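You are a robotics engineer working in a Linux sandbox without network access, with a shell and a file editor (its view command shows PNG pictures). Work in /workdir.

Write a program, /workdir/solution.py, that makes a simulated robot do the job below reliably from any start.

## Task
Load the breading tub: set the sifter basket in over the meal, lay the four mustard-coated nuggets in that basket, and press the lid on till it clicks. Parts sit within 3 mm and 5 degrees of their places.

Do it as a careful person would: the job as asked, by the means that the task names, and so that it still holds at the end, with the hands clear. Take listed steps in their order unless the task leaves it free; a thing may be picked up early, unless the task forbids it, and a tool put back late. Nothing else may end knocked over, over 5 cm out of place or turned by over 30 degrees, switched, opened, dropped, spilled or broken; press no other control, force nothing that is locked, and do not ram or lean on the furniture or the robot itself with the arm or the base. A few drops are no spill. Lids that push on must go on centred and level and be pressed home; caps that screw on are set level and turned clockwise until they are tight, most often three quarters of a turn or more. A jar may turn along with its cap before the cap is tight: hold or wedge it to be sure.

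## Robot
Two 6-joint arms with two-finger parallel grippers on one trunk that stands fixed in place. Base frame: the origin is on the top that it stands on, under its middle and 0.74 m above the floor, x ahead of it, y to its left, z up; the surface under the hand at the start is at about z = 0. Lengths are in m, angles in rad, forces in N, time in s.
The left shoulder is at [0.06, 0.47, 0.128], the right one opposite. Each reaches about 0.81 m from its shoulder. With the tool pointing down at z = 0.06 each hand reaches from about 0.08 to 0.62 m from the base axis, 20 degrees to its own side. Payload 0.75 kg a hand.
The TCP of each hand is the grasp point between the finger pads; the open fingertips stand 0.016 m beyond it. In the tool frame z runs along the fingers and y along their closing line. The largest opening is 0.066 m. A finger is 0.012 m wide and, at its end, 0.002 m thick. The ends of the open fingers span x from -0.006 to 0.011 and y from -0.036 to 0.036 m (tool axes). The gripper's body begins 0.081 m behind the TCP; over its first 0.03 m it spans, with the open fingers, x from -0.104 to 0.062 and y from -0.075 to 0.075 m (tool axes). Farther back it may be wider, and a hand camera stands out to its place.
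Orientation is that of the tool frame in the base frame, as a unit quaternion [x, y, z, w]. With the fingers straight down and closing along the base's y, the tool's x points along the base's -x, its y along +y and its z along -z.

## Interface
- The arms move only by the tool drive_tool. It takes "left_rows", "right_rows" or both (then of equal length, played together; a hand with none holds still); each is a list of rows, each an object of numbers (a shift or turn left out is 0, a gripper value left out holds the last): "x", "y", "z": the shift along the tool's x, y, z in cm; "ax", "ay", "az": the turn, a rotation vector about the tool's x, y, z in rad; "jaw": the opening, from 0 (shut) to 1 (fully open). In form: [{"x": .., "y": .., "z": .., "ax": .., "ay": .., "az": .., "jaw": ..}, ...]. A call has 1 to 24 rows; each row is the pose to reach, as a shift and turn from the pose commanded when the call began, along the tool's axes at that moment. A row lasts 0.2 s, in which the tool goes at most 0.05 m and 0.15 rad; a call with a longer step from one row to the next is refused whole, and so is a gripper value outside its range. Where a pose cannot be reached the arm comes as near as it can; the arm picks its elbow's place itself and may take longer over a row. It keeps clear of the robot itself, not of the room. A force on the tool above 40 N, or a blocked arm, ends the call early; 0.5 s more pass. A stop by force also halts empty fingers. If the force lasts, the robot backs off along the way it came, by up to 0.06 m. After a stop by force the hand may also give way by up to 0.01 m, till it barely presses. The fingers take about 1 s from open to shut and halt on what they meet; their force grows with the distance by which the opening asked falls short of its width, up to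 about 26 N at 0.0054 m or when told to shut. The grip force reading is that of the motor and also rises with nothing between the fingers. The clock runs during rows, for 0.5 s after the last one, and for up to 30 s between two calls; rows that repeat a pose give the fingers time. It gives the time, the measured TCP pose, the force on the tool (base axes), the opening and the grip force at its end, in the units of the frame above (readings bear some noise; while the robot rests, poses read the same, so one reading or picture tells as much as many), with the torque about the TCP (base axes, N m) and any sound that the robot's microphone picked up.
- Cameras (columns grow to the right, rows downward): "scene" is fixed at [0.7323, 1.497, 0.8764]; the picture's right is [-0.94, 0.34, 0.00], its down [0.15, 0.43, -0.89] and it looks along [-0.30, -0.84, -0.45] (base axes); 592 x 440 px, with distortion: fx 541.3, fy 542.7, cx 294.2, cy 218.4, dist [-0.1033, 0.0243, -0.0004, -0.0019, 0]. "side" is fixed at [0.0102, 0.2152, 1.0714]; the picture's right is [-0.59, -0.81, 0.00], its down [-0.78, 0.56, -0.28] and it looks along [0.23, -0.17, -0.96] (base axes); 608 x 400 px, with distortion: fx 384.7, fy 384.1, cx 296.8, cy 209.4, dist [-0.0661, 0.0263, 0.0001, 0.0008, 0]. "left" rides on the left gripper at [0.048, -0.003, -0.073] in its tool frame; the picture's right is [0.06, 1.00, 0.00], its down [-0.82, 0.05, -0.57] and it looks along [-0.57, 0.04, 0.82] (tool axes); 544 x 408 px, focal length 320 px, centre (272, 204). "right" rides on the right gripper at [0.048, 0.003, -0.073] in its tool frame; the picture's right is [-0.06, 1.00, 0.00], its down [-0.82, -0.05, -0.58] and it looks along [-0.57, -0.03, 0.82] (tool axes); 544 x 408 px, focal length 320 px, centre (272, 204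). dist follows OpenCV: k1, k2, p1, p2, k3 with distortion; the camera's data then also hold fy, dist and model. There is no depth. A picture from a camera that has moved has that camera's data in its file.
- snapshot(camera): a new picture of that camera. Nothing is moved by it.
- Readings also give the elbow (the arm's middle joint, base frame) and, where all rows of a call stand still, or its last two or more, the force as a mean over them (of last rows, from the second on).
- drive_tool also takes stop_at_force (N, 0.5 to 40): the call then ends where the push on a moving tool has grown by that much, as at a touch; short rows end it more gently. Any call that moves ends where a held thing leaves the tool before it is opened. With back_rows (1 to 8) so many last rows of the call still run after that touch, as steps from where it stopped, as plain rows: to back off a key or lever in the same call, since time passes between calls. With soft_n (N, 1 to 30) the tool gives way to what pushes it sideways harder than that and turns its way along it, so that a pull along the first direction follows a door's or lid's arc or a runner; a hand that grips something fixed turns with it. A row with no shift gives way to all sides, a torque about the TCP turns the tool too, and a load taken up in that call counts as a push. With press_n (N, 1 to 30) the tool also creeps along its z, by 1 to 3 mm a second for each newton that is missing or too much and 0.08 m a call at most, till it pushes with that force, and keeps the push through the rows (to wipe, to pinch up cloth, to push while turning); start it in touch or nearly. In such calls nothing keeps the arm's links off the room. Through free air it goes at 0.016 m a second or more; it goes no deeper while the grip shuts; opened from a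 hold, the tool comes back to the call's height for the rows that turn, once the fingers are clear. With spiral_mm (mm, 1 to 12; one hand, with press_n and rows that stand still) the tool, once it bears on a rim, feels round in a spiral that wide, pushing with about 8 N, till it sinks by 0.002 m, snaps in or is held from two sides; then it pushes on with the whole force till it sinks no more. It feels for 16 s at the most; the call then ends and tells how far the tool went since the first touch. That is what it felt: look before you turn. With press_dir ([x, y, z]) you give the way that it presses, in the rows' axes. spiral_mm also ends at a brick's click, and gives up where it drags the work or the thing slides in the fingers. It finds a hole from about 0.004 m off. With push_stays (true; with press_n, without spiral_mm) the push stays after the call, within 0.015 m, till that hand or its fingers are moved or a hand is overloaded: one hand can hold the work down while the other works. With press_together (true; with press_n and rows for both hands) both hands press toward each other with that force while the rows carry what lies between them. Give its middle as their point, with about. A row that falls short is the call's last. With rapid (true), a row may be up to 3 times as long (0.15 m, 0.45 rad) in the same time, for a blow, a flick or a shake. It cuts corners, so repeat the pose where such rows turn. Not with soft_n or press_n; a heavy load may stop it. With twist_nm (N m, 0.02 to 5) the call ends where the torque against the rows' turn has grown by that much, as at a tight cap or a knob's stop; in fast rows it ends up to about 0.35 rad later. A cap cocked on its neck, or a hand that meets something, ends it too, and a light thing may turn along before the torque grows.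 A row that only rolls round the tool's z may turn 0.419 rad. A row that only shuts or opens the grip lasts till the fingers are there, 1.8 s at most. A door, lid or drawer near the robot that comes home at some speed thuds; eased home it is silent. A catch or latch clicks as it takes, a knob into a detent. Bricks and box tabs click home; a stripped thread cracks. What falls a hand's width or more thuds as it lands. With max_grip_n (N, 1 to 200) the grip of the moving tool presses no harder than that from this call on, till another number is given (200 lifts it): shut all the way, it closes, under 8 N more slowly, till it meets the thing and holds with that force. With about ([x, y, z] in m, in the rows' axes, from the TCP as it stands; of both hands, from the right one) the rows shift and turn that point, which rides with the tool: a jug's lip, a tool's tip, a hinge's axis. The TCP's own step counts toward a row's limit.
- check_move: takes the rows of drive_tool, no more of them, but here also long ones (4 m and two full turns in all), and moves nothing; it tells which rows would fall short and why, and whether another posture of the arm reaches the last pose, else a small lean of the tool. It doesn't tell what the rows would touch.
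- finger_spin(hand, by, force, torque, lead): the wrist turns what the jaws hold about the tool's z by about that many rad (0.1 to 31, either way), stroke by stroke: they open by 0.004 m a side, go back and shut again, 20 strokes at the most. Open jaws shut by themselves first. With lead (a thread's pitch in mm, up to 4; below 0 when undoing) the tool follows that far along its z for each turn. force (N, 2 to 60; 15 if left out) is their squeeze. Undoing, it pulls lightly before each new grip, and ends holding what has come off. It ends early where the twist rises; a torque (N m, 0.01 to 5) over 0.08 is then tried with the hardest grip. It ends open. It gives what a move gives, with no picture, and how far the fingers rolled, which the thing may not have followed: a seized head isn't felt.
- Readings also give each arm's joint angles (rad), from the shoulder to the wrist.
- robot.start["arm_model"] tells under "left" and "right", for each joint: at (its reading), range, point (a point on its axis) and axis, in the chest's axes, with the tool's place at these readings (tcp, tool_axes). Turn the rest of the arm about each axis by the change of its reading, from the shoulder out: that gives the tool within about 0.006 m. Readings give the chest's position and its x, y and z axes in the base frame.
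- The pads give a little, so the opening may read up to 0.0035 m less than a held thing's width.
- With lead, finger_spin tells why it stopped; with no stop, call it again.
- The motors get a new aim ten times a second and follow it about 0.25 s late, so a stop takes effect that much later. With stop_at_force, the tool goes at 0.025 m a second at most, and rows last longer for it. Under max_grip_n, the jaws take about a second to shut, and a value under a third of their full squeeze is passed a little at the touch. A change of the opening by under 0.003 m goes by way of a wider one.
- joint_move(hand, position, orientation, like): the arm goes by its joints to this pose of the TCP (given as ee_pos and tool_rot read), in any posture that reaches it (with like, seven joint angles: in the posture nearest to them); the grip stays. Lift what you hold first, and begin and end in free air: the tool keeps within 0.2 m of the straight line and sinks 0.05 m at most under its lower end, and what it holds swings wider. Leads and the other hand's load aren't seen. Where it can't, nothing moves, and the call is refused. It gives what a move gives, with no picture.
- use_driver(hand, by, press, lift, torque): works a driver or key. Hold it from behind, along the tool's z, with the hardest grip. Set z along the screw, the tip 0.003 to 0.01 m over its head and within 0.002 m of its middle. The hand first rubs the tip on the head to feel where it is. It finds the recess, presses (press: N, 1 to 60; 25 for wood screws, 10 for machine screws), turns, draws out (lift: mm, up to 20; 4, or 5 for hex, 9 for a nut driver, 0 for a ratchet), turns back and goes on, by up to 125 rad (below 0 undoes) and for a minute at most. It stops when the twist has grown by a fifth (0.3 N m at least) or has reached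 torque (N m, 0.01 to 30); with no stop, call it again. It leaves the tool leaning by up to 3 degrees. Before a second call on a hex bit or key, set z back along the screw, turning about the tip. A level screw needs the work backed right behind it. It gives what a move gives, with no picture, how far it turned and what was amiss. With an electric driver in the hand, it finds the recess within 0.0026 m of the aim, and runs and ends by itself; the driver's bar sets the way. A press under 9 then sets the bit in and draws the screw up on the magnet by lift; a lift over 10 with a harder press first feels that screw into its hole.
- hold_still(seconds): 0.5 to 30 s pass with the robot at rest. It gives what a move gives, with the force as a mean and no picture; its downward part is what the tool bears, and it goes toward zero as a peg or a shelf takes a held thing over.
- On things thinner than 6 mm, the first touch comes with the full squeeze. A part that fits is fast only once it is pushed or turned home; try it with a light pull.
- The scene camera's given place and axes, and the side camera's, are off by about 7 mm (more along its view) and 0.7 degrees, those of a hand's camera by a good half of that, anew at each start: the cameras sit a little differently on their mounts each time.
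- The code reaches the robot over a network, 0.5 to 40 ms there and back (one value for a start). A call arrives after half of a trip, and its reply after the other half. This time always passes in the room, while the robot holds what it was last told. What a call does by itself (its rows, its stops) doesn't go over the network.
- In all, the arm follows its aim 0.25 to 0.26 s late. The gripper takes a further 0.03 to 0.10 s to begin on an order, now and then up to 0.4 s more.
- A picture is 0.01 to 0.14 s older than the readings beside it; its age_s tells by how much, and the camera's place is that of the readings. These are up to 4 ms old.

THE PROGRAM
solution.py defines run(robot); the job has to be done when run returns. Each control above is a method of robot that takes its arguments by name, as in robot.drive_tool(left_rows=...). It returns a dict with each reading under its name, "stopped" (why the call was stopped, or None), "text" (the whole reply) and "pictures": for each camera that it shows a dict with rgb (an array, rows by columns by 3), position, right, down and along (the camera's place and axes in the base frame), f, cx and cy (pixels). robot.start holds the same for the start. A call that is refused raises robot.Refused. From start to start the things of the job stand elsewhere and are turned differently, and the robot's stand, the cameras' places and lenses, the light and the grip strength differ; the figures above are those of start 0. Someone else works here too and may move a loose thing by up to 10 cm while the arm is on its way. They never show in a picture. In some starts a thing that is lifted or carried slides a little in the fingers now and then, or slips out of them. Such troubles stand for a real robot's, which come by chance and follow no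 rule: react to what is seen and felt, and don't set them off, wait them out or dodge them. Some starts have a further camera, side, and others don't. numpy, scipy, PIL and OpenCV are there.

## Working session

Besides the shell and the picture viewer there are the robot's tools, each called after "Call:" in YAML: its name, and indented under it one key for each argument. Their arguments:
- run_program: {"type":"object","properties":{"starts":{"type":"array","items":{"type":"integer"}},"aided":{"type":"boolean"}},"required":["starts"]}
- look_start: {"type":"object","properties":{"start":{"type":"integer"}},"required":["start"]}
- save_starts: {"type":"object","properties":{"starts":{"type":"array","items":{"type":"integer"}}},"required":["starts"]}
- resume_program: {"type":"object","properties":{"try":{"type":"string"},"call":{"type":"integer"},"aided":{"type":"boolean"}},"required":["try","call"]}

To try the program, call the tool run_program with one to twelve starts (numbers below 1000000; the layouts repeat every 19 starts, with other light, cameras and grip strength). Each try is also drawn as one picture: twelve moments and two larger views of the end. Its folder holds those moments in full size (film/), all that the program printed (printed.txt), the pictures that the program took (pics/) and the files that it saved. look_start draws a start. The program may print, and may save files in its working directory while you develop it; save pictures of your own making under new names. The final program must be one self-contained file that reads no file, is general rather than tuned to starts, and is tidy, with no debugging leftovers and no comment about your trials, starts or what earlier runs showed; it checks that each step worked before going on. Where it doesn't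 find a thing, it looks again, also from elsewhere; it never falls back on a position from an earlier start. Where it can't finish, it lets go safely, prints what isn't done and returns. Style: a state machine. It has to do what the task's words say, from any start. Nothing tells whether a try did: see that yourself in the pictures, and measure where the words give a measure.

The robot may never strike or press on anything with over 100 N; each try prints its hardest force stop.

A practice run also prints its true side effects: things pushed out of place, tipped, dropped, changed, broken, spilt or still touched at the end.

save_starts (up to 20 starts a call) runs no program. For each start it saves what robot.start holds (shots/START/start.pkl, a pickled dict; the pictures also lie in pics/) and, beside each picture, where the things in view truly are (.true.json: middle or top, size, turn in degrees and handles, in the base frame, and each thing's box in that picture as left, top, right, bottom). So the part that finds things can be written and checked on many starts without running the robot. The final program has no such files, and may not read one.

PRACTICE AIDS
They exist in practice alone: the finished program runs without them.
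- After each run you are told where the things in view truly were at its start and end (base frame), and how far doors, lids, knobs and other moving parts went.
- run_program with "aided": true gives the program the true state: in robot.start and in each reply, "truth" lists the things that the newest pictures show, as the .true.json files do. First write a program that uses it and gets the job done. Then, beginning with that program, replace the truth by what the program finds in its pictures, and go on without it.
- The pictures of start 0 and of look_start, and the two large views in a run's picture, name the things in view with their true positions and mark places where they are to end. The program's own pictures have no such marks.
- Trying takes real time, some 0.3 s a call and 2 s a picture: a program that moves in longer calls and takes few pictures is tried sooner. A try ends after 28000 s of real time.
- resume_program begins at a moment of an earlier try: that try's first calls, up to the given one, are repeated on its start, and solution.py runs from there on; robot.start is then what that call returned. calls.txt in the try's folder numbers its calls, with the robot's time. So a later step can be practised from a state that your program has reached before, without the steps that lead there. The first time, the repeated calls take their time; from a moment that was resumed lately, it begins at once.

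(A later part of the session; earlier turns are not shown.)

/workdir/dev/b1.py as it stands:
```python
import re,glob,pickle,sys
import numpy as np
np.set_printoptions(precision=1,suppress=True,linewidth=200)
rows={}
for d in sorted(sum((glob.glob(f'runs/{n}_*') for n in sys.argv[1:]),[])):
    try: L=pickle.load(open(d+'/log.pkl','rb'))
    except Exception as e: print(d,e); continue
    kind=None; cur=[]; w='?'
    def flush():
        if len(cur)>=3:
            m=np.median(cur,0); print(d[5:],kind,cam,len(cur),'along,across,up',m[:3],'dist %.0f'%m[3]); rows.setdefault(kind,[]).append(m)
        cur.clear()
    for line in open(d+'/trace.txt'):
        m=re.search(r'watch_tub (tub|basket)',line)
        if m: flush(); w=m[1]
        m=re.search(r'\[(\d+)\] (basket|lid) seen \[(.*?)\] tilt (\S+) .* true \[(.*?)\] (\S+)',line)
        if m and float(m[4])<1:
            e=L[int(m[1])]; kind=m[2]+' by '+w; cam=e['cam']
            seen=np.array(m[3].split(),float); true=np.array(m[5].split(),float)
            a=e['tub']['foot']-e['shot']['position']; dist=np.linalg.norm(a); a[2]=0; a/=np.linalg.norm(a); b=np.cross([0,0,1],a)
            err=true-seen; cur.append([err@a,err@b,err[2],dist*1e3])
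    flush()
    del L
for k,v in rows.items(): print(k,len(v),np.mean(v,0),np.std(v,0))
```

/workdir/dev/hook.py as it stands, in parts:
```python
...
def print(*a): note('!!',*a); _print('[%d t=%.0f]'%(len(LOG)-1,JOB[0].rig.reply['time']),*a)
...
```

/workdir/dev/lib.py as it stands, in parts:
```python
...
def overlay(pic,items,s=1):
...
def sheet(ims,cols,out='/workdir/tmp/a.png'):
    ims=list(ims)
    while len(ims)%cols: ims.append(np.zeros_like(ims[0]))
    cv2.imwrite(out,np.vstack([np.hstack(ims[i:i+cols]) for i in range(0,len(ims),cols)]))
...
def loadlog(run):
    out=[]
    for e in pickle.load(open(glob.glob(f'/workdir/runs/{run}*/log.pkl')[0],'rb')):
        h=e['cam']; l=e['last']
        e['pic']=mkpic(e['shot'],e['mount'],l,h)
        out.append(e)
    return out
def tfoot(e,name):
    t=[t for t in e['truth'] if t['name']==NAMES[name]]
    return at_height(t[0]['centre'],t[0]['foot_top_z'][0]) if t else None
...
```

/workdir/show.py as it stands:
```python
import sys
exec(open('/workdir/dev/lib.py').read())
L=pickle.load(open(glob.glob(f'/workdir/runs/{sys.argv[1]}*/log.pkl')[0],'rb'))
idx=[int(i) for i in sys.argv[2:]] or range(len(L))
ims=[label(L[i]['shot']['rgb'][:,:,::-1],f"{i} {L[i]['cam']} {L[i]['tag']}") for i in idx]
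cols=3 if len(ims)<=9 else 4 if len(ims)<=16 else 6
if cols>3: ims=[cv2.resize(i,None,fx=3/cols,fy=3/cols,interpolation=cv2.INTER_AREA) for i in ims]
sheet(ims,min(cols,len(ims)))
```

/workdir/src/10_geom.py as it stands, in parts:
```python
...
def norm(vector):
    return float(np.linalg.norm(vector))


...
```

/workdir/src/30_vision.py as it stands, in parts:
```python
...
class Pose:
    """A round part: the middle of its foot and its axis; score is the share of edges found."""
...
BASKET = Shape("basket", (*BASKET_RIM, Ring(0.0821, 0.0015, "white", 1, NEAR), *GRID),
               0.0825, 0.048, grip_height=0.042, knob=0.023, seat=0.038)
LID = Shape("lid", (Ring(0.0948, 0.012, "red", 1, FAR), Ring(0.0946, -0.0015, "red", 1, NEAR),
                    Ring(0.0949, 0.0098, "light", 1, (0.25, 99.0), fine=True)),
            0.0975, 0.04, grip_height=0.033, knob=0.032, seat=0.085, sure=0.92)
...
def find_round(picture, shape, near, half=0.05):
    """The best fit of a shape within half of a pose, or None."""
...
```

Call:
run_program:
  starts: [63,58]
  aided: true

```text
start 63: the program ran to its end; ended at 816 s after 587 calls; force stops 0; side effects: none; picture: runs/019_start63/film.png
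truly, at the start (base frame, m): breading tub middle [0.309, -0.082, 0.046], turned 3.0 degrees; sifter basket middle [0.246, 0.191, 0.032], turned -173.0 degrees; mustard-coated catfish nugget middle [0.153, 0.033, 0.011], turned -15.0 degrees; mustard-coated catfish nugget middle [0.236, -0.29, 0.016], turned 50.0 degrees; mustard-coated catfish nugget middle [0.309, -0.261, 0.016], turned 16.0 degrees; mustard-coated catfish nugget middle [0.178, -0.388, 0.011], turned 17.0 degrees; breading tub lid middle [0.285, 0.46, 0.028], turned 61.0 degrees; square glass dish middle [0.305, -0.305, 0.014], turned -90.0 degrees; breading tub leaflet middle [0.552, 0.058, 0.133], turned -90.0 degrees; green drying board middle [0.304, 0.327, 0.004], turned -89.0 degrees
truly, at the end (base frame, m): breading tub middle [0.31, -0.079, 0.046], turned 4.0 degrees; sifter basket middle [0.31, -0.078, 0.062], turned -170.0 degrees; mustard-coated catfish nugget middle [0.305, -0.032, 0.053], turned -44.0 degrees; mustard-coated catfish nugget middle [0.267, -0.089, 0.053], turned 143.0 degrees; mustard-coated catfish nugget middle [0.355, -0.067, 0.053], turned -30.0 degrees; mustard-coated catfish nugget middle [0.309, -0.129, 0.05], turned 92.0 degrees; breading tub lid middle [0.31, -0.079, 0.104], turned -2.0 degrees; green drying board middle [0.304, 0.327, 0.004], turned -89.0 degrees; square glass dish middle [0.305, -0.3, 0.014], turned -92.0 degrees; breading tub leaflet middle [0.552, 0.058, 0.133], turned -90.0 degrees
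[7 t=56] SET_BASKET: injected drop
[15 t=116] SET_BASKET: the watching hand doesn't see the tub where it was
[81 t=510] SET_LID: injected drop
[88 t=568] SET_LID: the watching hand doesn't see the tub where it was
[124 t=666] SET_LID: the lid can't be held level over the tub
[129 t=690] SET_LID: the lid can't be held level over the tub
pictures 144 cpu 166

start 58: the program ran to its end; ended at 803 s after 534 calls; force stops 0; side effects: none; picture: runs/019_start58/film.png
truly, at the start (base frame, m): breading tub middle [0.355, 0.015, 0.046], turned -85.0 degrees; sifter basket middle [0.237, 0.257, 0.032], turned 127.0 degrees; mustard-coated catfish nugget middle [0.224, -0.235, 0.011], turned 118.0 degrees; mustard-coated catfish nugget middle [0.491, -0.277, 0.011], turned 32.0 degrees; mustard-coated catfish nugget middle [0.394, -0.196, 0.016], turned 2.0 degrees; mustard-coated catfish nugget middle [0.401, -0.121, 0.011], turned -92.0 degrees; breading tub lid middle [0.321, 0.539, 0.027], turned 15.0 degrees; square glass dish middle [0.355, -0.255, 0.014], turned -90.0 degrees; green drying board middle [0.358, 0.365, 0.004], turned -94.0 degrees; breading tub leaflet middle [0.601, -0.01, 0.133], turned -89.0 degrees
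truly, at the end (base frame, m): breading tub middle [0.353, 0.017, 0.046], turned -85.0 degrees; sifter basket middle [0.354, 0.017, 0.062], turned 118.0 degrees; mustard-coated catfish nugget middle [0.369, -0.011, 0.053], turned 147.0 degrees; mustard-coated catfish nugget middle [0.396, 0.041, 0.053], turned -32.0 degrees; mustard-coated catfish nugget middle [0.302, 0.016, 0.05], turned 151.0 degrees; mustard-coated catfish nugget middle [0.344, 0.061, 0.053], turned 175.0 degrees; breading tub lid middle [0.353, 0.017, 0.104], turned -57.0 degrees; green drying board middle [0.358, 0.365, 0.004], turned -94.0 degrees; square glass dish middle [0.359, -0.254, 0.014], turned -91.0 degrees
[7 t=59] SET_BASKET: injected drop
[39 t=266] TAKE_NUGGET: the nugget isn't where it was
[50 t=361] TAKE_LEANING_NUGGET: the nugget isn't where it was
[67 t=505] TAKE_LEANING_NUGGET: the nugget isn't where it was
[95 t=717] SET_LID: injected drop
pictures 107 cpu 124
```

```bash
cd /workdir; grep -vE "press \[|nuggets_outside|dish|refit|look_past|place \[|follow" runs/019_start63/trace.txt | cut -c1-170 | awk '!/lid seen/ || ++n%3==0' 
```

```text
GET_READY t=0 cpu 2
ASSESS t=8 cpu 2
   [2] tub [312.1 -68.3   1.8] 0.00 []
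   [3] tub [315.6 -72.9  -1.6] 0.00 []
TAKE_BASKET t=14 cpu 3
   [4] locate basket [242.1 179.5  10. ] tilt 1.6 s0.99 n636
   [5] take_round basket [242.6 182.2  11.5] tilt 2.0 s0.87 n360
   [6] take_round basket [244.4 183.4  10.5] tilt 2.0 s0.78 n335
   [6] lower left short 0.0 miss [-0.5 -1.   0.4] [-1.4 -0.7  3.3]
   [6] grip left 21.1 32.8
SET_BASKET t=37 cpu 5
   [7] watch_tub tub [314.  -72.8   8.3] tilt 3.5 s0.73 n182
   [7] watched [314.  -72.8   8.3] tilt 3.5 25
   [7] grip left 0.0 16.8
!! SET_BASKET: injected drop
RECOVER t=56 cpu 5
ASSESS t=63 cpu 5
   [8] tub [321.7 -51.4   0. ] 0.00 ['basket'] [0. 0. 0.] tilt 23.2 true [ 0.  0. 11.] 22 laid []
TAKE_BASKET t=70 cpu 8
   [9] locate basket none
   [10] locate basket [315.6 -66.6  54.6] tilt 23.4 s0.95 n654
   [11] take_round basket [318.  -65.7  53.9] tilt 24.4 s0.89 n511
   [12] take_round basket [314.9 -67.1  53.1] tilt 23.9 s0.78 n416
   [12] lower right short 0.0 miss [-0.4 -0.1  0.8] [1.  0.7 3.5]
   [12] grip right 21.9 32.8
SET_BASKET t=101 cpu 20
   [13] watch_tub tub [301.5 -93.6   6.4] tilt 2.2 s0.85 n183
   [14] tub [305.2 -93.4   4.3] 0.00 []
   [15] tub [303.8 -91.8   3.1] 0.00 []
!! SET_BASKET: the watching hand doesn't see the tub where it was
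RECOVER t=116 cpu 22
SET_BASKET t=120 cpu 22
   [16] watch_tub tub [304.6 -91.5   7.6] tilt 2.2 s0.81 n192
   [16] watched [304.6 -91.5   7.6] tilt 2.2 25
   [17] basket seen [ -5.5 -15.8 126.6] tilt 3.3 s0.88 true [ -4. -14. 122.] 3
   [18] basket seen [ -0.5  -2.3 105.1] tilt 0.9 s0.88 true [  1.  -1. 103.] 1
   [19] basket seen [ 1.2 -1.  96.3] tilt 0.4 s0.87 true [ 1.  0. 96.] 0
   [20] basket seen [-1.1  0.  85.4] tilt 0.3 s0.88 true [-1.  1. 86.] 0
   [21] basket seen [-0.7 -0.5 69.4] tilt 0.3 s0.88 true [ 0.  0. 69.] 0
   [22] basket seen [ 1.4 -0.7 53.8] tilt 0.1 s0.90 true [ 1.  0. 54.] 0
   [23] basket seen [ 0.9 -1.6 46. ] tilt 0.3 s0.91 true [ 0. -1. 46.] 0
   [24] basket seen [ 0.3 -1.2 39.7] tilt 0.5 s0.93 true [ 0. -1. 38.] 1
   [25] basket seen [ 2.2 -1.7 37.8] tilt 0.1 s0.92 true [ 2.  0. 38.] 1
   [26] basket seen [-0.   0.7 39.8] tilt 0.4 s0.91 true [ 0.  2. 39.] 1
   [27] basket seen [ 0.9  2.5 43.4] tilt 0.7 s0.91 true [ 1.  3. 43.] 0
   [28] basket seen [ 2.4  0.1 38.5] tilt 0.2 s0.90 true [ 2.  1. 38.] 1
   [29] basket seen [ 1.7 -0.9 38.5] tilt 0.3 s0.91 true [ 1.  0. 38.] 0
ASSESS t=149 cpu 25
   [30] tub [312.1 -72.2  -1.8] 0.81 ['basket'] [ 0.6  0.7 -0.7] tilt 1.7 true [ 1.  0. 38.] 0 laid []
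TAKE_NUGGET t=154 cpu 26
   [33] grasp right [ 251.4 -291.8   25.5] head -35 lean [-0.  0.] open 48 clear 7.8 cost 1.7
   [34] close_in ['[ 241.  -288.5] 140 s1.53']
   [35] close_in ['[ 238.  -288.5] 140 s1.35']
   [35] lower right short 0.0 miss [-0.7  1.2  0.3] [0.  1.1 3.2]
   [35] grip right 34.5 10.0
LAY_NUGGET t=182 cpu 32
   [37] lay_nugget basket [315.  -70.4  39.1] tilt 2.8 s0.81 n253
   [38] lower right short 0.0 miss [0.9 0.5 1.3] [1.2 1.5 3.2]
ASSESS t=208 cpu 34
   [39] tub [314.6 -74.8  -0.9] 0.91 ['basket'] [ 0.5  0.7 -0.7] tilt 2.0 true [ 1.  0. 38.] 0 laid ['61@-170 s0.99']
TAKE_LEANING_NUGGET t=209 cpu 35
   [39] grasp right [265.6 -77.   65.6] head 27 lean [-11.8   1.7] open 48 clear 4.1 cost 8.7
   [40] close_in ['[255.  -85.5] -130 s1.01']
   [41] close_in ['[253.  -86.5] -130 s1.04']
   [41] lower right short 0.0 miss [ 0.8 -0.1  0.5] [1.3 0.5 2.2]
   [41] grip right 38.9 9.5
LAY_NUGGET t=225 cpu 36
   [43] lay_nugget basket [313.6 -73.8  35.2] tilt 2.8 s0.89 n289
   [44] lower right short 0.0 miss [0.3 0.8 0.7] [1.  0.1 3.1]
ASSESS t=247 cpu 39
   [45] tub [315.  -75.2  -1. ] 0.90 ['basket'] [ 0.1  0.4 -0.7] tilt 2.1 true [ 0.  0. 38.] 0 laid ['44@-163 s0.96']
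TAKE_NUGGET t=249 cpu 39
   [47] grasp right [ 314.1 -258.1   26.6] head 105 lean [-2.5  9.4] open 66 clear 23.1 cost 0.5
   [48] close_in ['[ 312.5 -260. ] 105 s1.12']
   [49] close_in ['[ 309.5 -260. ] 105 s1.04']
   [49] lower right short 0.0 miss [-0.7  0.8  1.2] [0.5 0.2 2. ]
   [49] grip right 33.6 10.4
LAY_NUGGET t=275 cpu 44
   [51] lay_nugget basket [313.9 -77.9  35. ] tilt 2.4 s0.80 n222
   [52] lower right short 0.0 miss [ 0.6 -0.5  0.2] [2.2 1.5 3. ]
ASSESS t=298 cpu 47
   [53] tub [312.2 -74.9  -2.1] 0.89 ['basket'] [ 0.   0.2 -0.7] tilt 1.9 true [ 0.  0. 38.] 0 laid ['45@16 s1.04', '44@-163 s0.96']
TAKE_NUGGET t=300 cpu 48
   [55] grasp right [ 189.2 -386.5   20.7] head 20 lean [-9.2 -3.3] open 66 clear 14.0 cost 6.3
   [56] close_in ['[ 185. -389.] 110 s1.06']
   [57] close_in ['[ 182. -389.] 113 s1.07']
   [57] lower right short 0.0 miss [-0.5  0.5 -1.7] [0.8 1.  2.7]
   [57] grip right 59.1 3.7
   [57] slide [-32.8  56.8   0. ]
TAKE_NUGGET t=331 cpu 53
   [59] grasp right [ 150.7 -327.8   20.7] head 110 lean [ 3.3 -9.2] open 56 clear 10.4 cost 0.5
   [60] close_in ['[ 152.2 -327.2] 110 s1.01']
   [61] close_in ['[ 150.2 -328.2] 110 s1.02']
   [61] lower right short 0.0 miss [-1.3 -0.6  0.3] [-0.4  1.3  3.2]
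   [61] grip right 34.5 9.7
LAY_NUGGET t=358 cpu 57
   [63] lay_nugget basket [314.7 -77.4  35.3] tilt 3.3 s0.84 n216
   [64] lower right short 4.2 miss [0.7 1.4 4.2] [-0.4 -1.3  8.6]
ASSESS t=388 cpu 60
   [65] tub [312.4 -74.3  -2.5] 0.90 ['basket'] [ 0.3  1.  -0.8] tilt 1.4 true [ 1.  1. 38.] 0 laid ['45@16 s1.05', '45@-163 s0.96', '50@-89 s0.65']
TAKE_NUGGET t=392 cpu 61
   [71] grasp right [152.6  31.4  24.7] head 52 lean [-11.4  -3.5] open 66 clear 11.5 cost 4.7
   [72] close_in ['[155.   41.5] 80 s1.14']
   [73] close_in ['[153.   38.5] 80 s1.08']
   [73] lower right short 0.0 miss [ 0.4  0.  -0.5] [1.1 4.1 2.1]
   [73] grip right 27.6 10.1
LAY_NUGGET t=445 cpu 70
   [75] lay_nugget basket [315.9 -73.8  34. ] tilt 2.9 s0.67 n137
   [76] lower right short 0.0 miss [0.5 0.2 1.6] [ 1.1 -0.6  5.6]
ASSESS t=471 cpu 75
   [77] tub [314.6 -75.9  -1.2] 0.90 ['basket'] [ 0.2  1.1 -0.8] tilt 2.1 true [ 1.  1. 38.] 0 laid ['47@99 s1.12', '45@16 s1.03', '45@-163 s0.97', '50@-89 s0.66']
TAKE_LID t=473 cpu 76
   [78] locate lid [285.2 452.3  10.9] tilt 3.5 s1.00 n89
   [79] take_round lid [285.4 454.7  11.7] tilt 1.9 s1.00 n70
   [80] take_round lid [285.4 456.6   9.9] tilt 1.9 s1.00 n61
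   [80] lower left short 0.0 miss [0.2 0.5 0.3] [ 0.8 -0.2  3.7]
   [80] grip left 31.4 32.6
SET_LID t=492 cpu 77
   [81] watch_tub basket [311.2 -71.3  46.1] tilt 3.6 s0.78 n342
   [81] watched [313.3 -72.7   8.2] tilt 3.6 26
   [81] grip left 0.0 23.1
!! SET_LID: injected drop
RECOVER t=510 cpu 77
ASSESS t=518 cpu 77
   [82] tub [310.5 -49.2   3.2] 0.00 ['basket', 'lid'] [ 0.2  1.1 -0.8] tilt 2.1 true [ 1.  1. 38.] 0 laid ['47@99 s1.12', '45@16 s1.03', '45@-163 s0.97', '50@-89 s0.66']
TAKE_LID t=525 cpu 86
   [83] locate lid [309.4 -39.8  92.8] tilt 6.7 s0.91 n107
   [84] take_round lid [311.8 -41.9  88.7] tilt 6.3 s0.99 n73
   [85] take_round lid [309.2 -44.6  87.2] tilt 5.7 s0.94 n59
   [85] lower right short 3.4 miss [0.8 0.2 3.4] [-3.5 -6.3  0.4]
   [85] grip right 32.2 33.0
SET_LID t=549 cpu 88
   [86] watch_tub basket [303.6 -91.8  43.1] tilt 2.3 s0.79 n303
   [87] tub [304.6 -92.1   4.6] 0.60 ['basket'] [ 0.5  0.2 -0.9] tilt 2.0 true [ 1.  1. 38.] 0 laid ['47@97 s1.07', '45@17 s0.87', '44@-166 s0.87', '49@-90 s0.61']
   [88] tub [303.9 -92.6   3.1] 0.71 ['basket'] [ 0.5  0.6 -0.6] tilt 2.1 true [ 1.  1. 38.] 0 laid ['47@96 s1.08', '44@-166 s0.91', '46@16 s0.87', '52@-92 s0.77']
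!! SET_LID: the watching hand doesn't see the tub where it was
RECOVER t=568 cpu 94
SET_LID t=573 cpu 94
   [89] watch_tub basket [303.6 -89.7  43.1] tilt 2.2 s0.81 n345
   [89] watched [302.2 -91.4   5.1] tilt 2.2 22
   [92] lid seen [  0.6  -0.  100.8] tilt 0.5 s0.88 true [ -1.   2. 101.] 1
   [95] lid seen [ 1.  -0.2 87.5] tilt 1.1 s0.84 true [ 0.  3. 88.] 1
   [98] lid seen [ 0.5  1.3 89.2] tilt 0.3 s0.85 true [-2.  3. 92.] 0
   [101] lid seen [ 0.3  2.8 88.4] tilt 0.4 s0.84 true [-2.  3. 91.] 0
   [104] lid seen [ 1.7  2.5 89.5] tilt 0.4 s0.86 true [-1.  4. 92.] 0
   [107] lid seen [-0.2  2.7 89.1] tilt 0.3 s0.84 true [-2.  4. 92.] 0
   [110] lid seen [-0.   3.5 89.6] tilt 0.4 s0.82 true [-2.  4. 92.] 0
   [113] lid seen [ 0.6  4.  89.3] tilt 0.3 s0.83 true [-3.  3. 92.] 0
   [116] lid seen [ 1.5  3.5 88.9] tilt 0.2 s0.83 true [-1.  4. 92.] 0
   [119] lid seen [ 3.7  4.3 89.3] tilt 0.4 s0.88 true [ 0.  4. 91.] 0
   [122] lid seen [ 3.2  2.3 88.9] tilt 0.2 s0.85 true [ 0.  3. 92.] 0
!! SET_LID: the lid can't be held level over the tub
RECOVER t=666 cpu 144
SET_LID t=673 cpu 144
   [125] watch_tub basket [309.1 -89.1  44.9] tilt 1.7 s0.80 n358
   [125] watched [307.9 -90.5   7. ] tilt 1.7 19
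   [126] lid seen [  8.6 -12.4 131. ] tilt 0.6 s0.91 true [  7. -11. 132.] 0
   [129] lid seen [ 0.7 -0.1 95.9] tilt 0.2 s0.92 true [ 0.  1. 97.] 0
!! SET_LID: the lid can't be held level over the tub
RECOVER t=690 cpu 149
PUT_BACK t=698 cpu 149
   [130] lower right short 6.9 miss [1.6 1.7 6.9] [ 0.  -1.   4.7]
ASSESS t=729 cpu 151
   [131] tub [314.1 -73.   -2. ] 0.81 ['basket'] [ 0.2  0.9 -0.8] tilt 1.6 true [ 0.  1. 38.] 0 laid ['47@100 s1.12', '45@16 s1.03', '44@-163 s0.96', '50@-88 s0.63']
TAKE_LID t=733 cpu 156
   [132] locate lid [304.  130.3  11.2] tilt 1.1 s1.00 n116
   [133] take_round lid [303.8 132.8  11.7] tilt 2.1 s1.00 n70
   [134] take_round lid [304.8 134.    9.8] tilt 1.9 s1.00 n62
   [134] lower left short 0.0 miss [1.4 0.5 1.2] [-3.3  5.1  2.9]
   [134] grip left 30.9 33.3
SET_LID t=758 cpu 157
   [135] watch_tub basket [313.1 -79.3  37.7] tilt 3.3 s0.78 n344
   [135] watched [315.  -80.7  -0.2] tilt 3.3 26
   [138] lid seen [  0.9  -3.4 108.7] tilt 0.5 s0.93 true [ -1.  -2. 110.] 0
   [141] lid seen [ 0.2 -2.4 96.7] tilt 0.2 s0.93 true [-1. -2. 97.] 1
PRESS_LID t=784 cpu 161
   [142] heard snap stopped None
ASSESS t=800 cpu 161
   [143] tub [313.6 -70.5  -3.9] 0.00 ['basket', 'lid'] [ 0.2  0.9 -0.8] tilt 1.6 true [ 0.  1. 38.] 0 laid ['47@100 s1.12', '45@16 s1.03', '44@-163 s0.96', '50@-88 s0.63
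WITHDRAW t=807 cpu 166
```

```bash
cd /workdir; python show.py 019_start63 8 39 41 65 82 95 110 122 129; grep -E "lid seen" runs/019_start63/trace.txt | head -12; grep -E "LEANING|tub \[|close_in|grasp|!!|grip|lower" runs/019_start58/trace.txt | cut -c1-170 | awk '/\[4[5-9]\]/{f=1} f' | head -44
```

```text
   [90] lid seen [ -7.  -16.5 132.5] tilt 5.4 s0.84 true [ -7. -13. 125.] 5
   [91] lid seen [ -0.8   1.6 108.6] tilt 0.3 s0.93 true [ -1.   3. 110.] 0
   [92] lid seen [  0.6  -0.  100.8] tilt 0.5 s0.88 true [ -1.   2. 101.] 1
   [93] lid seen [ 1.3 -0.6 96. ] tilt 0.5 s0.86 true [ 0.  2. 97.] 1
   [94] lid seen [ 0.8 -0.4 88.6] tilt 0.4 s0.87 true [ 0.  2. 91.] 0
   [95] lid seen [ 1.  -0.2 87.5] tilt 1.1 s0.84 true [ 0.  3. 88.] 1
   [96] lid seen [ 0.7  0.1 88.8] tilt 0.3 s0.85 true [-1.  2. 91.] 0
   [97] lid seen [ 0.8  0.9 88.8] tilt 0.4 s0.89 true [-1.  2. 90.] 0
   [98] lid seen [ 0.5  1.3 89.2] tilt 0.3 s0.85 true [-2.  3. 92.] 0
   [99] lid seen [ 0.6  2.1 88.9] tilt 0.3 s0.84 true [-2.  3. 92.] 0
   [100] lid seen [ 0.3  2.7 88.9] tilt 0.2 s0.83 true [-2.  4. 91.] 0
   [101] lid seen [ 0.3  2.8 88.4] tilt 0.4 s0.84 true [-2.  3. 91.] 0
   [47] lower right short 23.8 miss [ 0.6  1.5 23.8] [ 0.6  2.8 11.3]
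   [48] tub [356.4  20.3   0.1] 0.90 ['basket'] [ 2.1  3.9 -0.7] tilt 0.5 true [ 2.  3. 38.] 0 laid ['70@17 s0.82']
TAKE_LEANING_NUGGET t=352 cpu 60
   [48] grasp left [416.8  41.4  67.4] head 30 lean [37.2 13.5] open 66 clear -6.2 cost 43.5
   [49] close_in ['[417.3  44. ] 110 s0.67']
   [50] close_in []
!! TAKE_LEANING_NUGGET: the nugget isn't where it was
   [51] tub [356.2  20.5   0.1] 0.85 ['basket'] [ 2.1  3.9 -0.7] tilt 0.4 true [ 2.  3. 38.] 0 laid ['59@25 s0.82']
TAKE_LEANING_NUGGET t=374 cpu 63
   [51] grasp right [403.7  39.2  67.1] head 45 lean [ 8.9 18.6] open 48 clear 5.5 cost 5.7
   [52] close_in ['[406.1  33.2] -140 s0.87']
   [53] close_in ['[407.1  34.2] -143 s0.73']
   [53] lower right short 0.0 miss [-0.7  0.3 -0.6] [-5.2 -7.4  0.5]
   [53] grip right 39.4 9.9
   [56] lower right short 8.9 miss [1.4 2.2 8.9] [-0.1 -0.1  8.4]
   [57] tub [357.1  20.   -0. ] 0.90 ['basket'] [ 2.3  3.9 -0.6] tilt 0.4 true [ 3.  4. 38.] 0 laid ['48@24 s0.85', '28@-48 s0.72']
   [59] grasp right [ 399.1 -196.5   25.5] head 67 lean [-0.  0.] open 66 clear 12.8 cost 3.9
   [60] close_in ['[ 399. -197.] 95 s1.09']
   [61] close_in ['[ 399. -196.] 95 s1.00']
   [61] lower right short 0.0 miss [-0.3 -0.1 -0.6] [0.  0.4 1.8]
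   [61] grip right 33.4 9.6
   [64] lower right short 4.5 miss [ 0.4 -0.8  4.5] [-2.5 -2.1 -0.4]
   [65] tub [357.   20.9   0.1] 0.88 ['basket'] [ 2.2  3.9 -0.6] tilt 0.5 true [ 3.  4. 38.] 0 laid ['49@24 s0.85', '56@175 s0.75', '28@-48 s0.72']
TAKE_LEANING_NUGGET t=492 cpu 78
   [65] grasp left [306.2  28.3  66.5] head 158 lean [-11.6  -2.7] open 48 clear 5.8 cost 8.4
   [66] close_in ['[292.   36.5] -30 s0.75']
   [67] close_in ['[292.   28.5] -23 s0.83']
!! TAKE_LEANING_NUGGET: the nugget isn't where it was
   [68] tub [356.8  21.5   0.1] 0.86 ['basket'] [ 2.1  3.9 -0.5] tilt 0.5 true [ 3.  4. 38.] 0 laid ['48@24 s0.83', '55@176 s0.74', '28@-48 s0.71']
TAKE_LEANING_NUGGET t=520 cpu 82
   [68] grasp left [309.6  25.5  65.1] head -45 lean [-4.9 -4.9] open 42 clear 1.6 cost 9.7
   [69] close_in ['[300.8  28.2] 140 s0.78']
   [70] close_in ['[301.8  28.2] 133 s0.86']
   [70] lower left short 0.0 miss [0.6 0.8 1. ] [ 2.5 -1.2  2.4]
   [70] grip left 20.7 9.8
   [73] lower left short 0.0 miss [ 1.1 -0.2  0.6] [-1.3  2.   1.2]
   [74] tub [356.7  21.6  -0.3] 0.84 ['basket'] [ 1.8  4.1 -0.5] tilt 0.4 true [ 3.  4. 38.] 0 laid ['51@-174 s1.14', '50@25 s0.83', '28@-48 s0.71']
   [76] grasp right [ 406.7 -111.5   21.6] head 164 lean [-9.3  2.8] open 42 clear 5.6 cost 7.1
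   [77] close_in ['[ 411.5 -113. ] -5 s1.15']
   [78] close_in ['[ 411.5 -111. ] -5 s1.17']
   [78] lower right short 0.0 miss [ 0.3 -0.6  0.3] [1.  0.  2.1]
   [78] grip right 34.8 9.7
   [81] lower right short 0.0 miss [-0.4  0.5 -3.1] [0.8 1.5 2.7]
   [82] tub [357.1  21.2   0.1] 0.89 ['basket'] [ 1.8  3.9 -0.7] tilt 0.5 true [ 3.  4. 38.] 0 laid ['52@-176 s1.15', '41@104 s0.98', '48@24 s0.87', '28@-48 s0.73']
```

View /workdir/tmp/a.png

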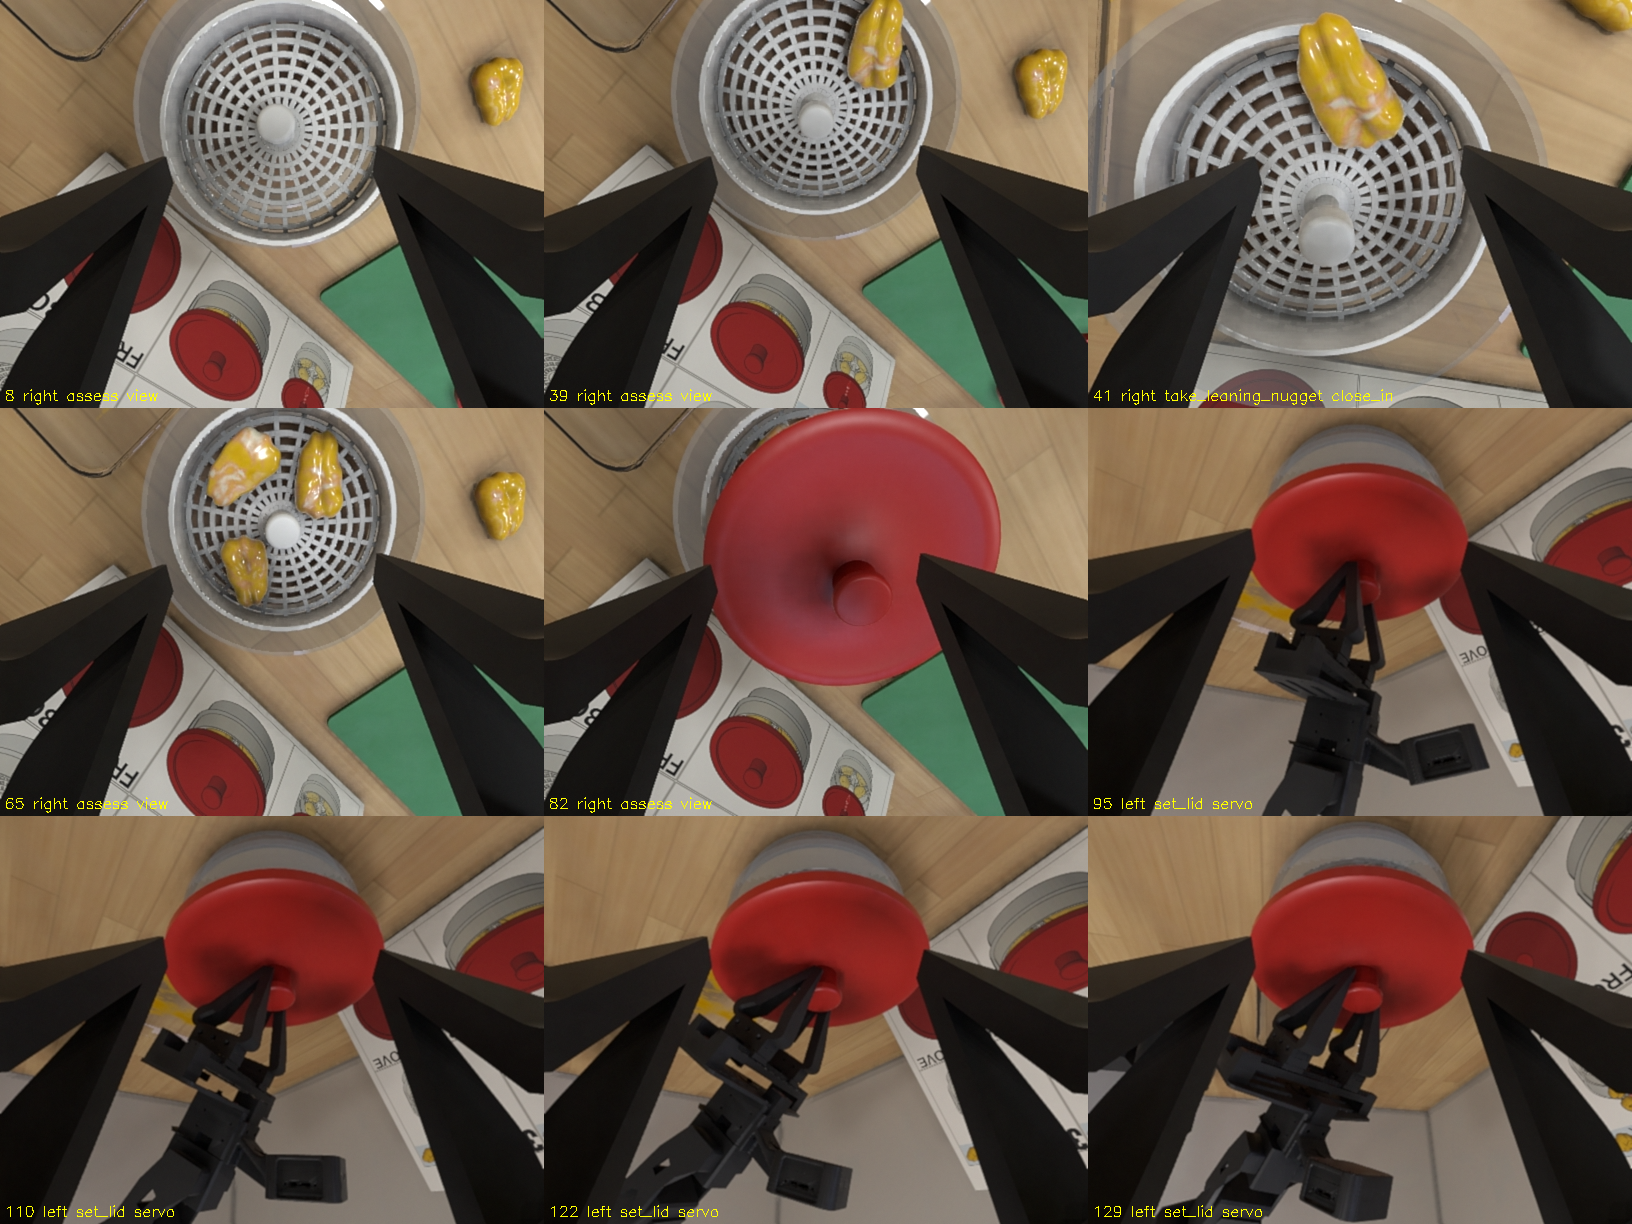

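```bash
cd /workdir; for r in runs/017* runs/018* runs/019*; do echo $r; grep -B3 -A20 "^PRESS_LID" $r/trace.txt | grep -E "lid seen|heard" | cut -c1-100; done; grep -A14 "^PRESS_LID" runs/018_start67/trace.txt
```

```text
runs/017_start45
   [90] lid seen [ 0.5 -1.6 97.9] tilt 0.7 s0.75 true [ 2.  0. 96.] 1
   [91] lid seen [ 0.5 -1.1 96.8] tilt 1.0 s0.89 true [ 1. -1. 96.] 1
   [92] lid seen [-0.7 -0.2 85.5] tilt 0.7 s0.76 true [ 0.  0. 85.] 1
   [92] heard snap stopped None
runs/017_start55
   [65] lid seen [-1.2 -0.3 95. ] tilt 0.5 s0.95 true [ 0.  1. 93.] 1
   [66] lid seen [ 0.1 -2.  88.1] tilt 0.3 s0.94 true [ 0.  0. 86.] 1
   [67] lid seen [ 0.1 -2.  86.4] tilt 0.2 s0.95 true [ 0.  0. 85.] 0
   [67] heard snap stopped None
runs/017_start56
   [73] lid seen [-0.7 -0.4 97.6] tilt 0.3 s0.93 true [ 0.  0. 97.] 0
   [74] lid seen [ 0.2 -2.2 87.5] tilt 0.6 s0.96 true [ 1. -2. 86.] 1
   [75] lid seen [ 0.3 -2.5 86.5] tilt 0.7 s0.95 true [ 1. -1. 84.] 1
   [75] heard snap stopped None
runs/017_start57
   [57] lid seen [ -0.4  -1.7 101.9] tilt 0.2 s0.98 true [  0.   0. 101.] 0
   [58] lid seen [-0.3 -1.3 94. ] tilt 0.1 s0.95 true [ 0.  1. 92.] 0
   [59] lid seen [-0.2 -2.1 86.5] tilt 0.1 s0.96 true [ 0.  0. 86.] 0
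   [59] heard snap stopped None
runs/017_start61
   [76] lid seen [  0.2  -2.9 100.5] tilt 0.4 s0.88 true [  0.  -3. 101.] 0
   [77] lid seen [-1.2 -0.6 96.9] tilt 0.2 s0.95 true [-1. -1. 98.] 0
   [78] lid seen [-1.3 -1.5 83.9] tilt 0.2 s0.81 true [ 0.  0. 85.] 0
   [78] heard snap stopped None
runs/017_start65
   [61] lid seen [-1.7 -0.4 97.5] tilt 0.0 s0.85 true [ 0.  0. 95.] 1
   [62] lid seen [-0.2 -0.3 97.1] tilt 0.1 s0.86 true [ 1.  0. 94.] 1
   [63] lid seen [-0.7 -0.7 86.7] tilt 0.4 s0.86 true [ 0.  0. 85.] 0
   [63] heard snap stopped None
runs/018_start58
   [72] lid seen [ 1.8  0.7 94.5] tilt 0.2 s0.95 true [ 2.  2. 92.] 1
   [73] lid seen [ 1.1  0.  97.2] tilt 0.2 s0.95 true [ 2.  1. 94.] 1
   [74] lid seen [ 0.1 -1.2 86.7] tilt 0.3 s0.96 true [ 1.  0. 85.] 0
   [74] heard snap stopped None
runs/018_start60
   [99] lid seen [  0.7  -1.4 101.3] tilt 0.2 s0.86 true [ 1. -1. 99.] 0
   [100] lid seen [ 1.  -0.3 95.3] tilt 0.1 s0.88 true [ 2.  0. 93.] 0
   [101] lid seen [ 1.8 -1.7 86.8] tilt 0.2 s0.93 true [ 2. -1. 85.] 0
   [101] heard snap stopped None
runs/018_start63
runs/018_start67
   [66] lid seen [ 0.4 -1.4 99.4] tilt 0.2 s0.86 true [ 1. -1. 97.] 1
   [67] lid seen [ 0.2 -1.2 98. ] tilt 0.2 s0.90 true [ 1. -1. 95.] 1
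   [68] lid seen [ 0.2 -0.8 86.9] tilt 0.1 s0.95 true [ 0.  0. 85.] 0
   [68] heard snap stopped None
runs/018_start68
   [77] lid seen [ -0.1  -0.3 101.4] tilt 0.2 s0.96 true [  1.   1. 100.] 1
   [78] lid seen [-0.2 -0.7 97.7] tilt 0.3 s0.97 true [ 1.  1. 96.] 1
   [79] lid seen [-1.2 -0.3 86.4] tilt 0.2 s0.95 true [ 0.  1. 85.] 1
   [79] heard snap stopped None
runs/018_start70
   [82] lid seen [-0.8 -0.1 98.8] tilt 0.1 s0.94 true [ 0.  1. 98.] 0
   [83] lid seen [ 0.3  0.4 94.6] tilt 0.2 s0.94 true [ 1.  1. 93.] 0
   [84] lid seen [-0.2  0.  86. ] tilt 0.2 s0.94 true [ 0.  0. 85.] 0
   [84] heard snap stopped None
runs/018_start71
   [84] lid seen [ -0.9  -1.2 101. ] tilt 0.3 s0.96 true [ 0.  0. 99.] 0
   [85] lid seen [-0.4 -0.6 98.5] tilt 0.6 s0.96 true [ 1.  1. 96.] 0
   [86] lid seen [ 0.1 -1.  86.9] tilt 0.3 s0.96 true [-1.  0. 85.] 0
   [86] heard snap stopped None
runs/018_start73
   [68] lid seen [  0.8   0.3 101.5] tilt 0.3 s0.97 true [  2.   2. 100.] 0
   [69] lid seen [-0.4  0.1 95.5] tilt 0.1 s0.97 true [ 1.  1. 94.] 0
   [70] lid seen [-0.8 -1.4 86.4] tilt 0.1 s0.95 true [ 0.  0. 85.] 0
   [70] heard snap stopped None
runs/019_start58
   [103] lid seen [  0.1  -0.4 103.9] tilt 0.1 s0.94 true [  1.   0. 103.] 1
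   [104] lid seen [-0.3 -1.3 96.7] tilt 0.2 s0.94 true [ 0. -1. 96.] 1
   [105] lid seen [-0.  -1.  85.1] tilt 0.4 s0.95 true [ 0.  0. 85.] 1
   [105] heard snap stopped None
runs/019_start63
   [140] lid seen [-3.1 -3.6 96.7] tilt 0.2 s0.93 true [-4. -3. 97.] 0
   [141] lid seen [ 0.2 -2.4 96.7] tilt 0.2 s0.93 true [-1. -2. 97.] 1
   [142] lid seen [ 1.1 -0.7 84.3] tilt 0.3 s0.92 true [ 0.  0. 84.] 1
   [142] heard snap stopped None
PRESS_LID t=427 cpu 87
   [68] press [392.  -28.8 116.8] [-1.5  1.   8.2]
   [68] press [392.  -28.8 116.8] [-1.8  1.7 11.1]
   [68] press [392.1 -28.6 116.5] [ 1.5 -4.2 16.6]
   [68] press [392.1 -28.4 116.3] [-3.8  3.5 17.3]
   [68] heard snap stopped None
   [68] press [391.7 -28.3 115.4] [-3.5  4.1 21.5]
   [68] press [391.8 -28.3 115.6] [-0.2 -2.3  4. ]
ASSESS t=440 cpu 87
   [69] tub [404.9 -27.4  -1.5] 0.00 ['basket', 'lid'] [ 1.1 -0.1 -1.9] tilt 2.0 true [ 1. -1. 38.] 0 laid ['46@178 s1.19', '49@0 s1.10', '45@-95 s1.00', '38@87 s0.88']
WITHDRAW t=446 cpu 93
```

```bash
cd /workdir; python dev/b1.py 019; python - <<'E'
exec(open('/workdir/dev/lib.py').read())
L=loadlog('019_start63'); ims=[]
for i,sh in ((89,BASKET),(93,LID),(125,BASKET),(129,LID),(135,BASKET),(141,LID)):
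    e=L[i]; p=e['pic']; g=find_round(p,sh,Pose(tfoot(e,sh.name)),0.05); print(i,g.foot*1e3,g.score,g.count,np.degrees(g.tilt),norm(g.foot-p.eye),tfoot(e,sh.name)*1e3)
    ims.append(overlay(p,[(sh.rings,g)],2)[0:520,280:840])
sheet(ims,3)
E
```

```text
019_start58 basket by tub right 9 along,across,up [ 0.3 -0.1 -0.2] dist 351
019_start58 basket by basket right 5 along,across,up [ 1.7 -0.4 -0.2] dist 403
019_start58 lid by basket right 4 along,across,up [ 0.7 -0.4 -0.6] dist 399
019_start63 basket by tub left 12 along,across,up [-0.9  0.3 -0.4] dist 400
019_start63 lid by basket left 33 along,across,up [-2.  -1.6  2.6] dist 363
019_start63 lid by basket left 4 along,across,up [-1.1 -1.1  0.4] dist 361
019_start63 lid by basket right 6 along,across,up [0.5 1.4 0.4] dist 402
basket by tub 2 [ -0.3   0.1  -0.3 375.7] [ 0.6  0.2  0.1 24.6]
basket by basket 1 [  1.7  -0.4  -0.2 402.6] [0. 0. 0. 0.]
lid by basket 4 [ -0.5  -0.4   0.7 381.3] [ 1.1  1.1  1.2 19.6]
89 [303.6 -89.7  43.1] 0.8056206088992974 344 2.2078823255249054 0.3331452075783714 [310. -82.  38.]
93 [305.7 -89.1 101.1] 0.8611111111111112 93 2.4325919369597058 0.2948439150671851 [309. -81.  97.]
125 [309.1 -89.1  44.9] 0.8008948545861297 358 1.6698516714056626 0.33284137763020016 [311. -81.  38.]
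129 [310.2 -88.4 102.8] 0.9181818181818182 101 1.7394501176206796 0.2920133768000316 [311. -81.  97.]
135 [313.1 -79.3  37.7] 0.7818181818181819 344 3.322443788881607 0.3761953311440719 [311. -81.  38.]
141 [309.7 -82.1  96.3] 0.9328358208955224 125 3.527807746095879 0.3342293019575884 [310. -84.  97.]
```

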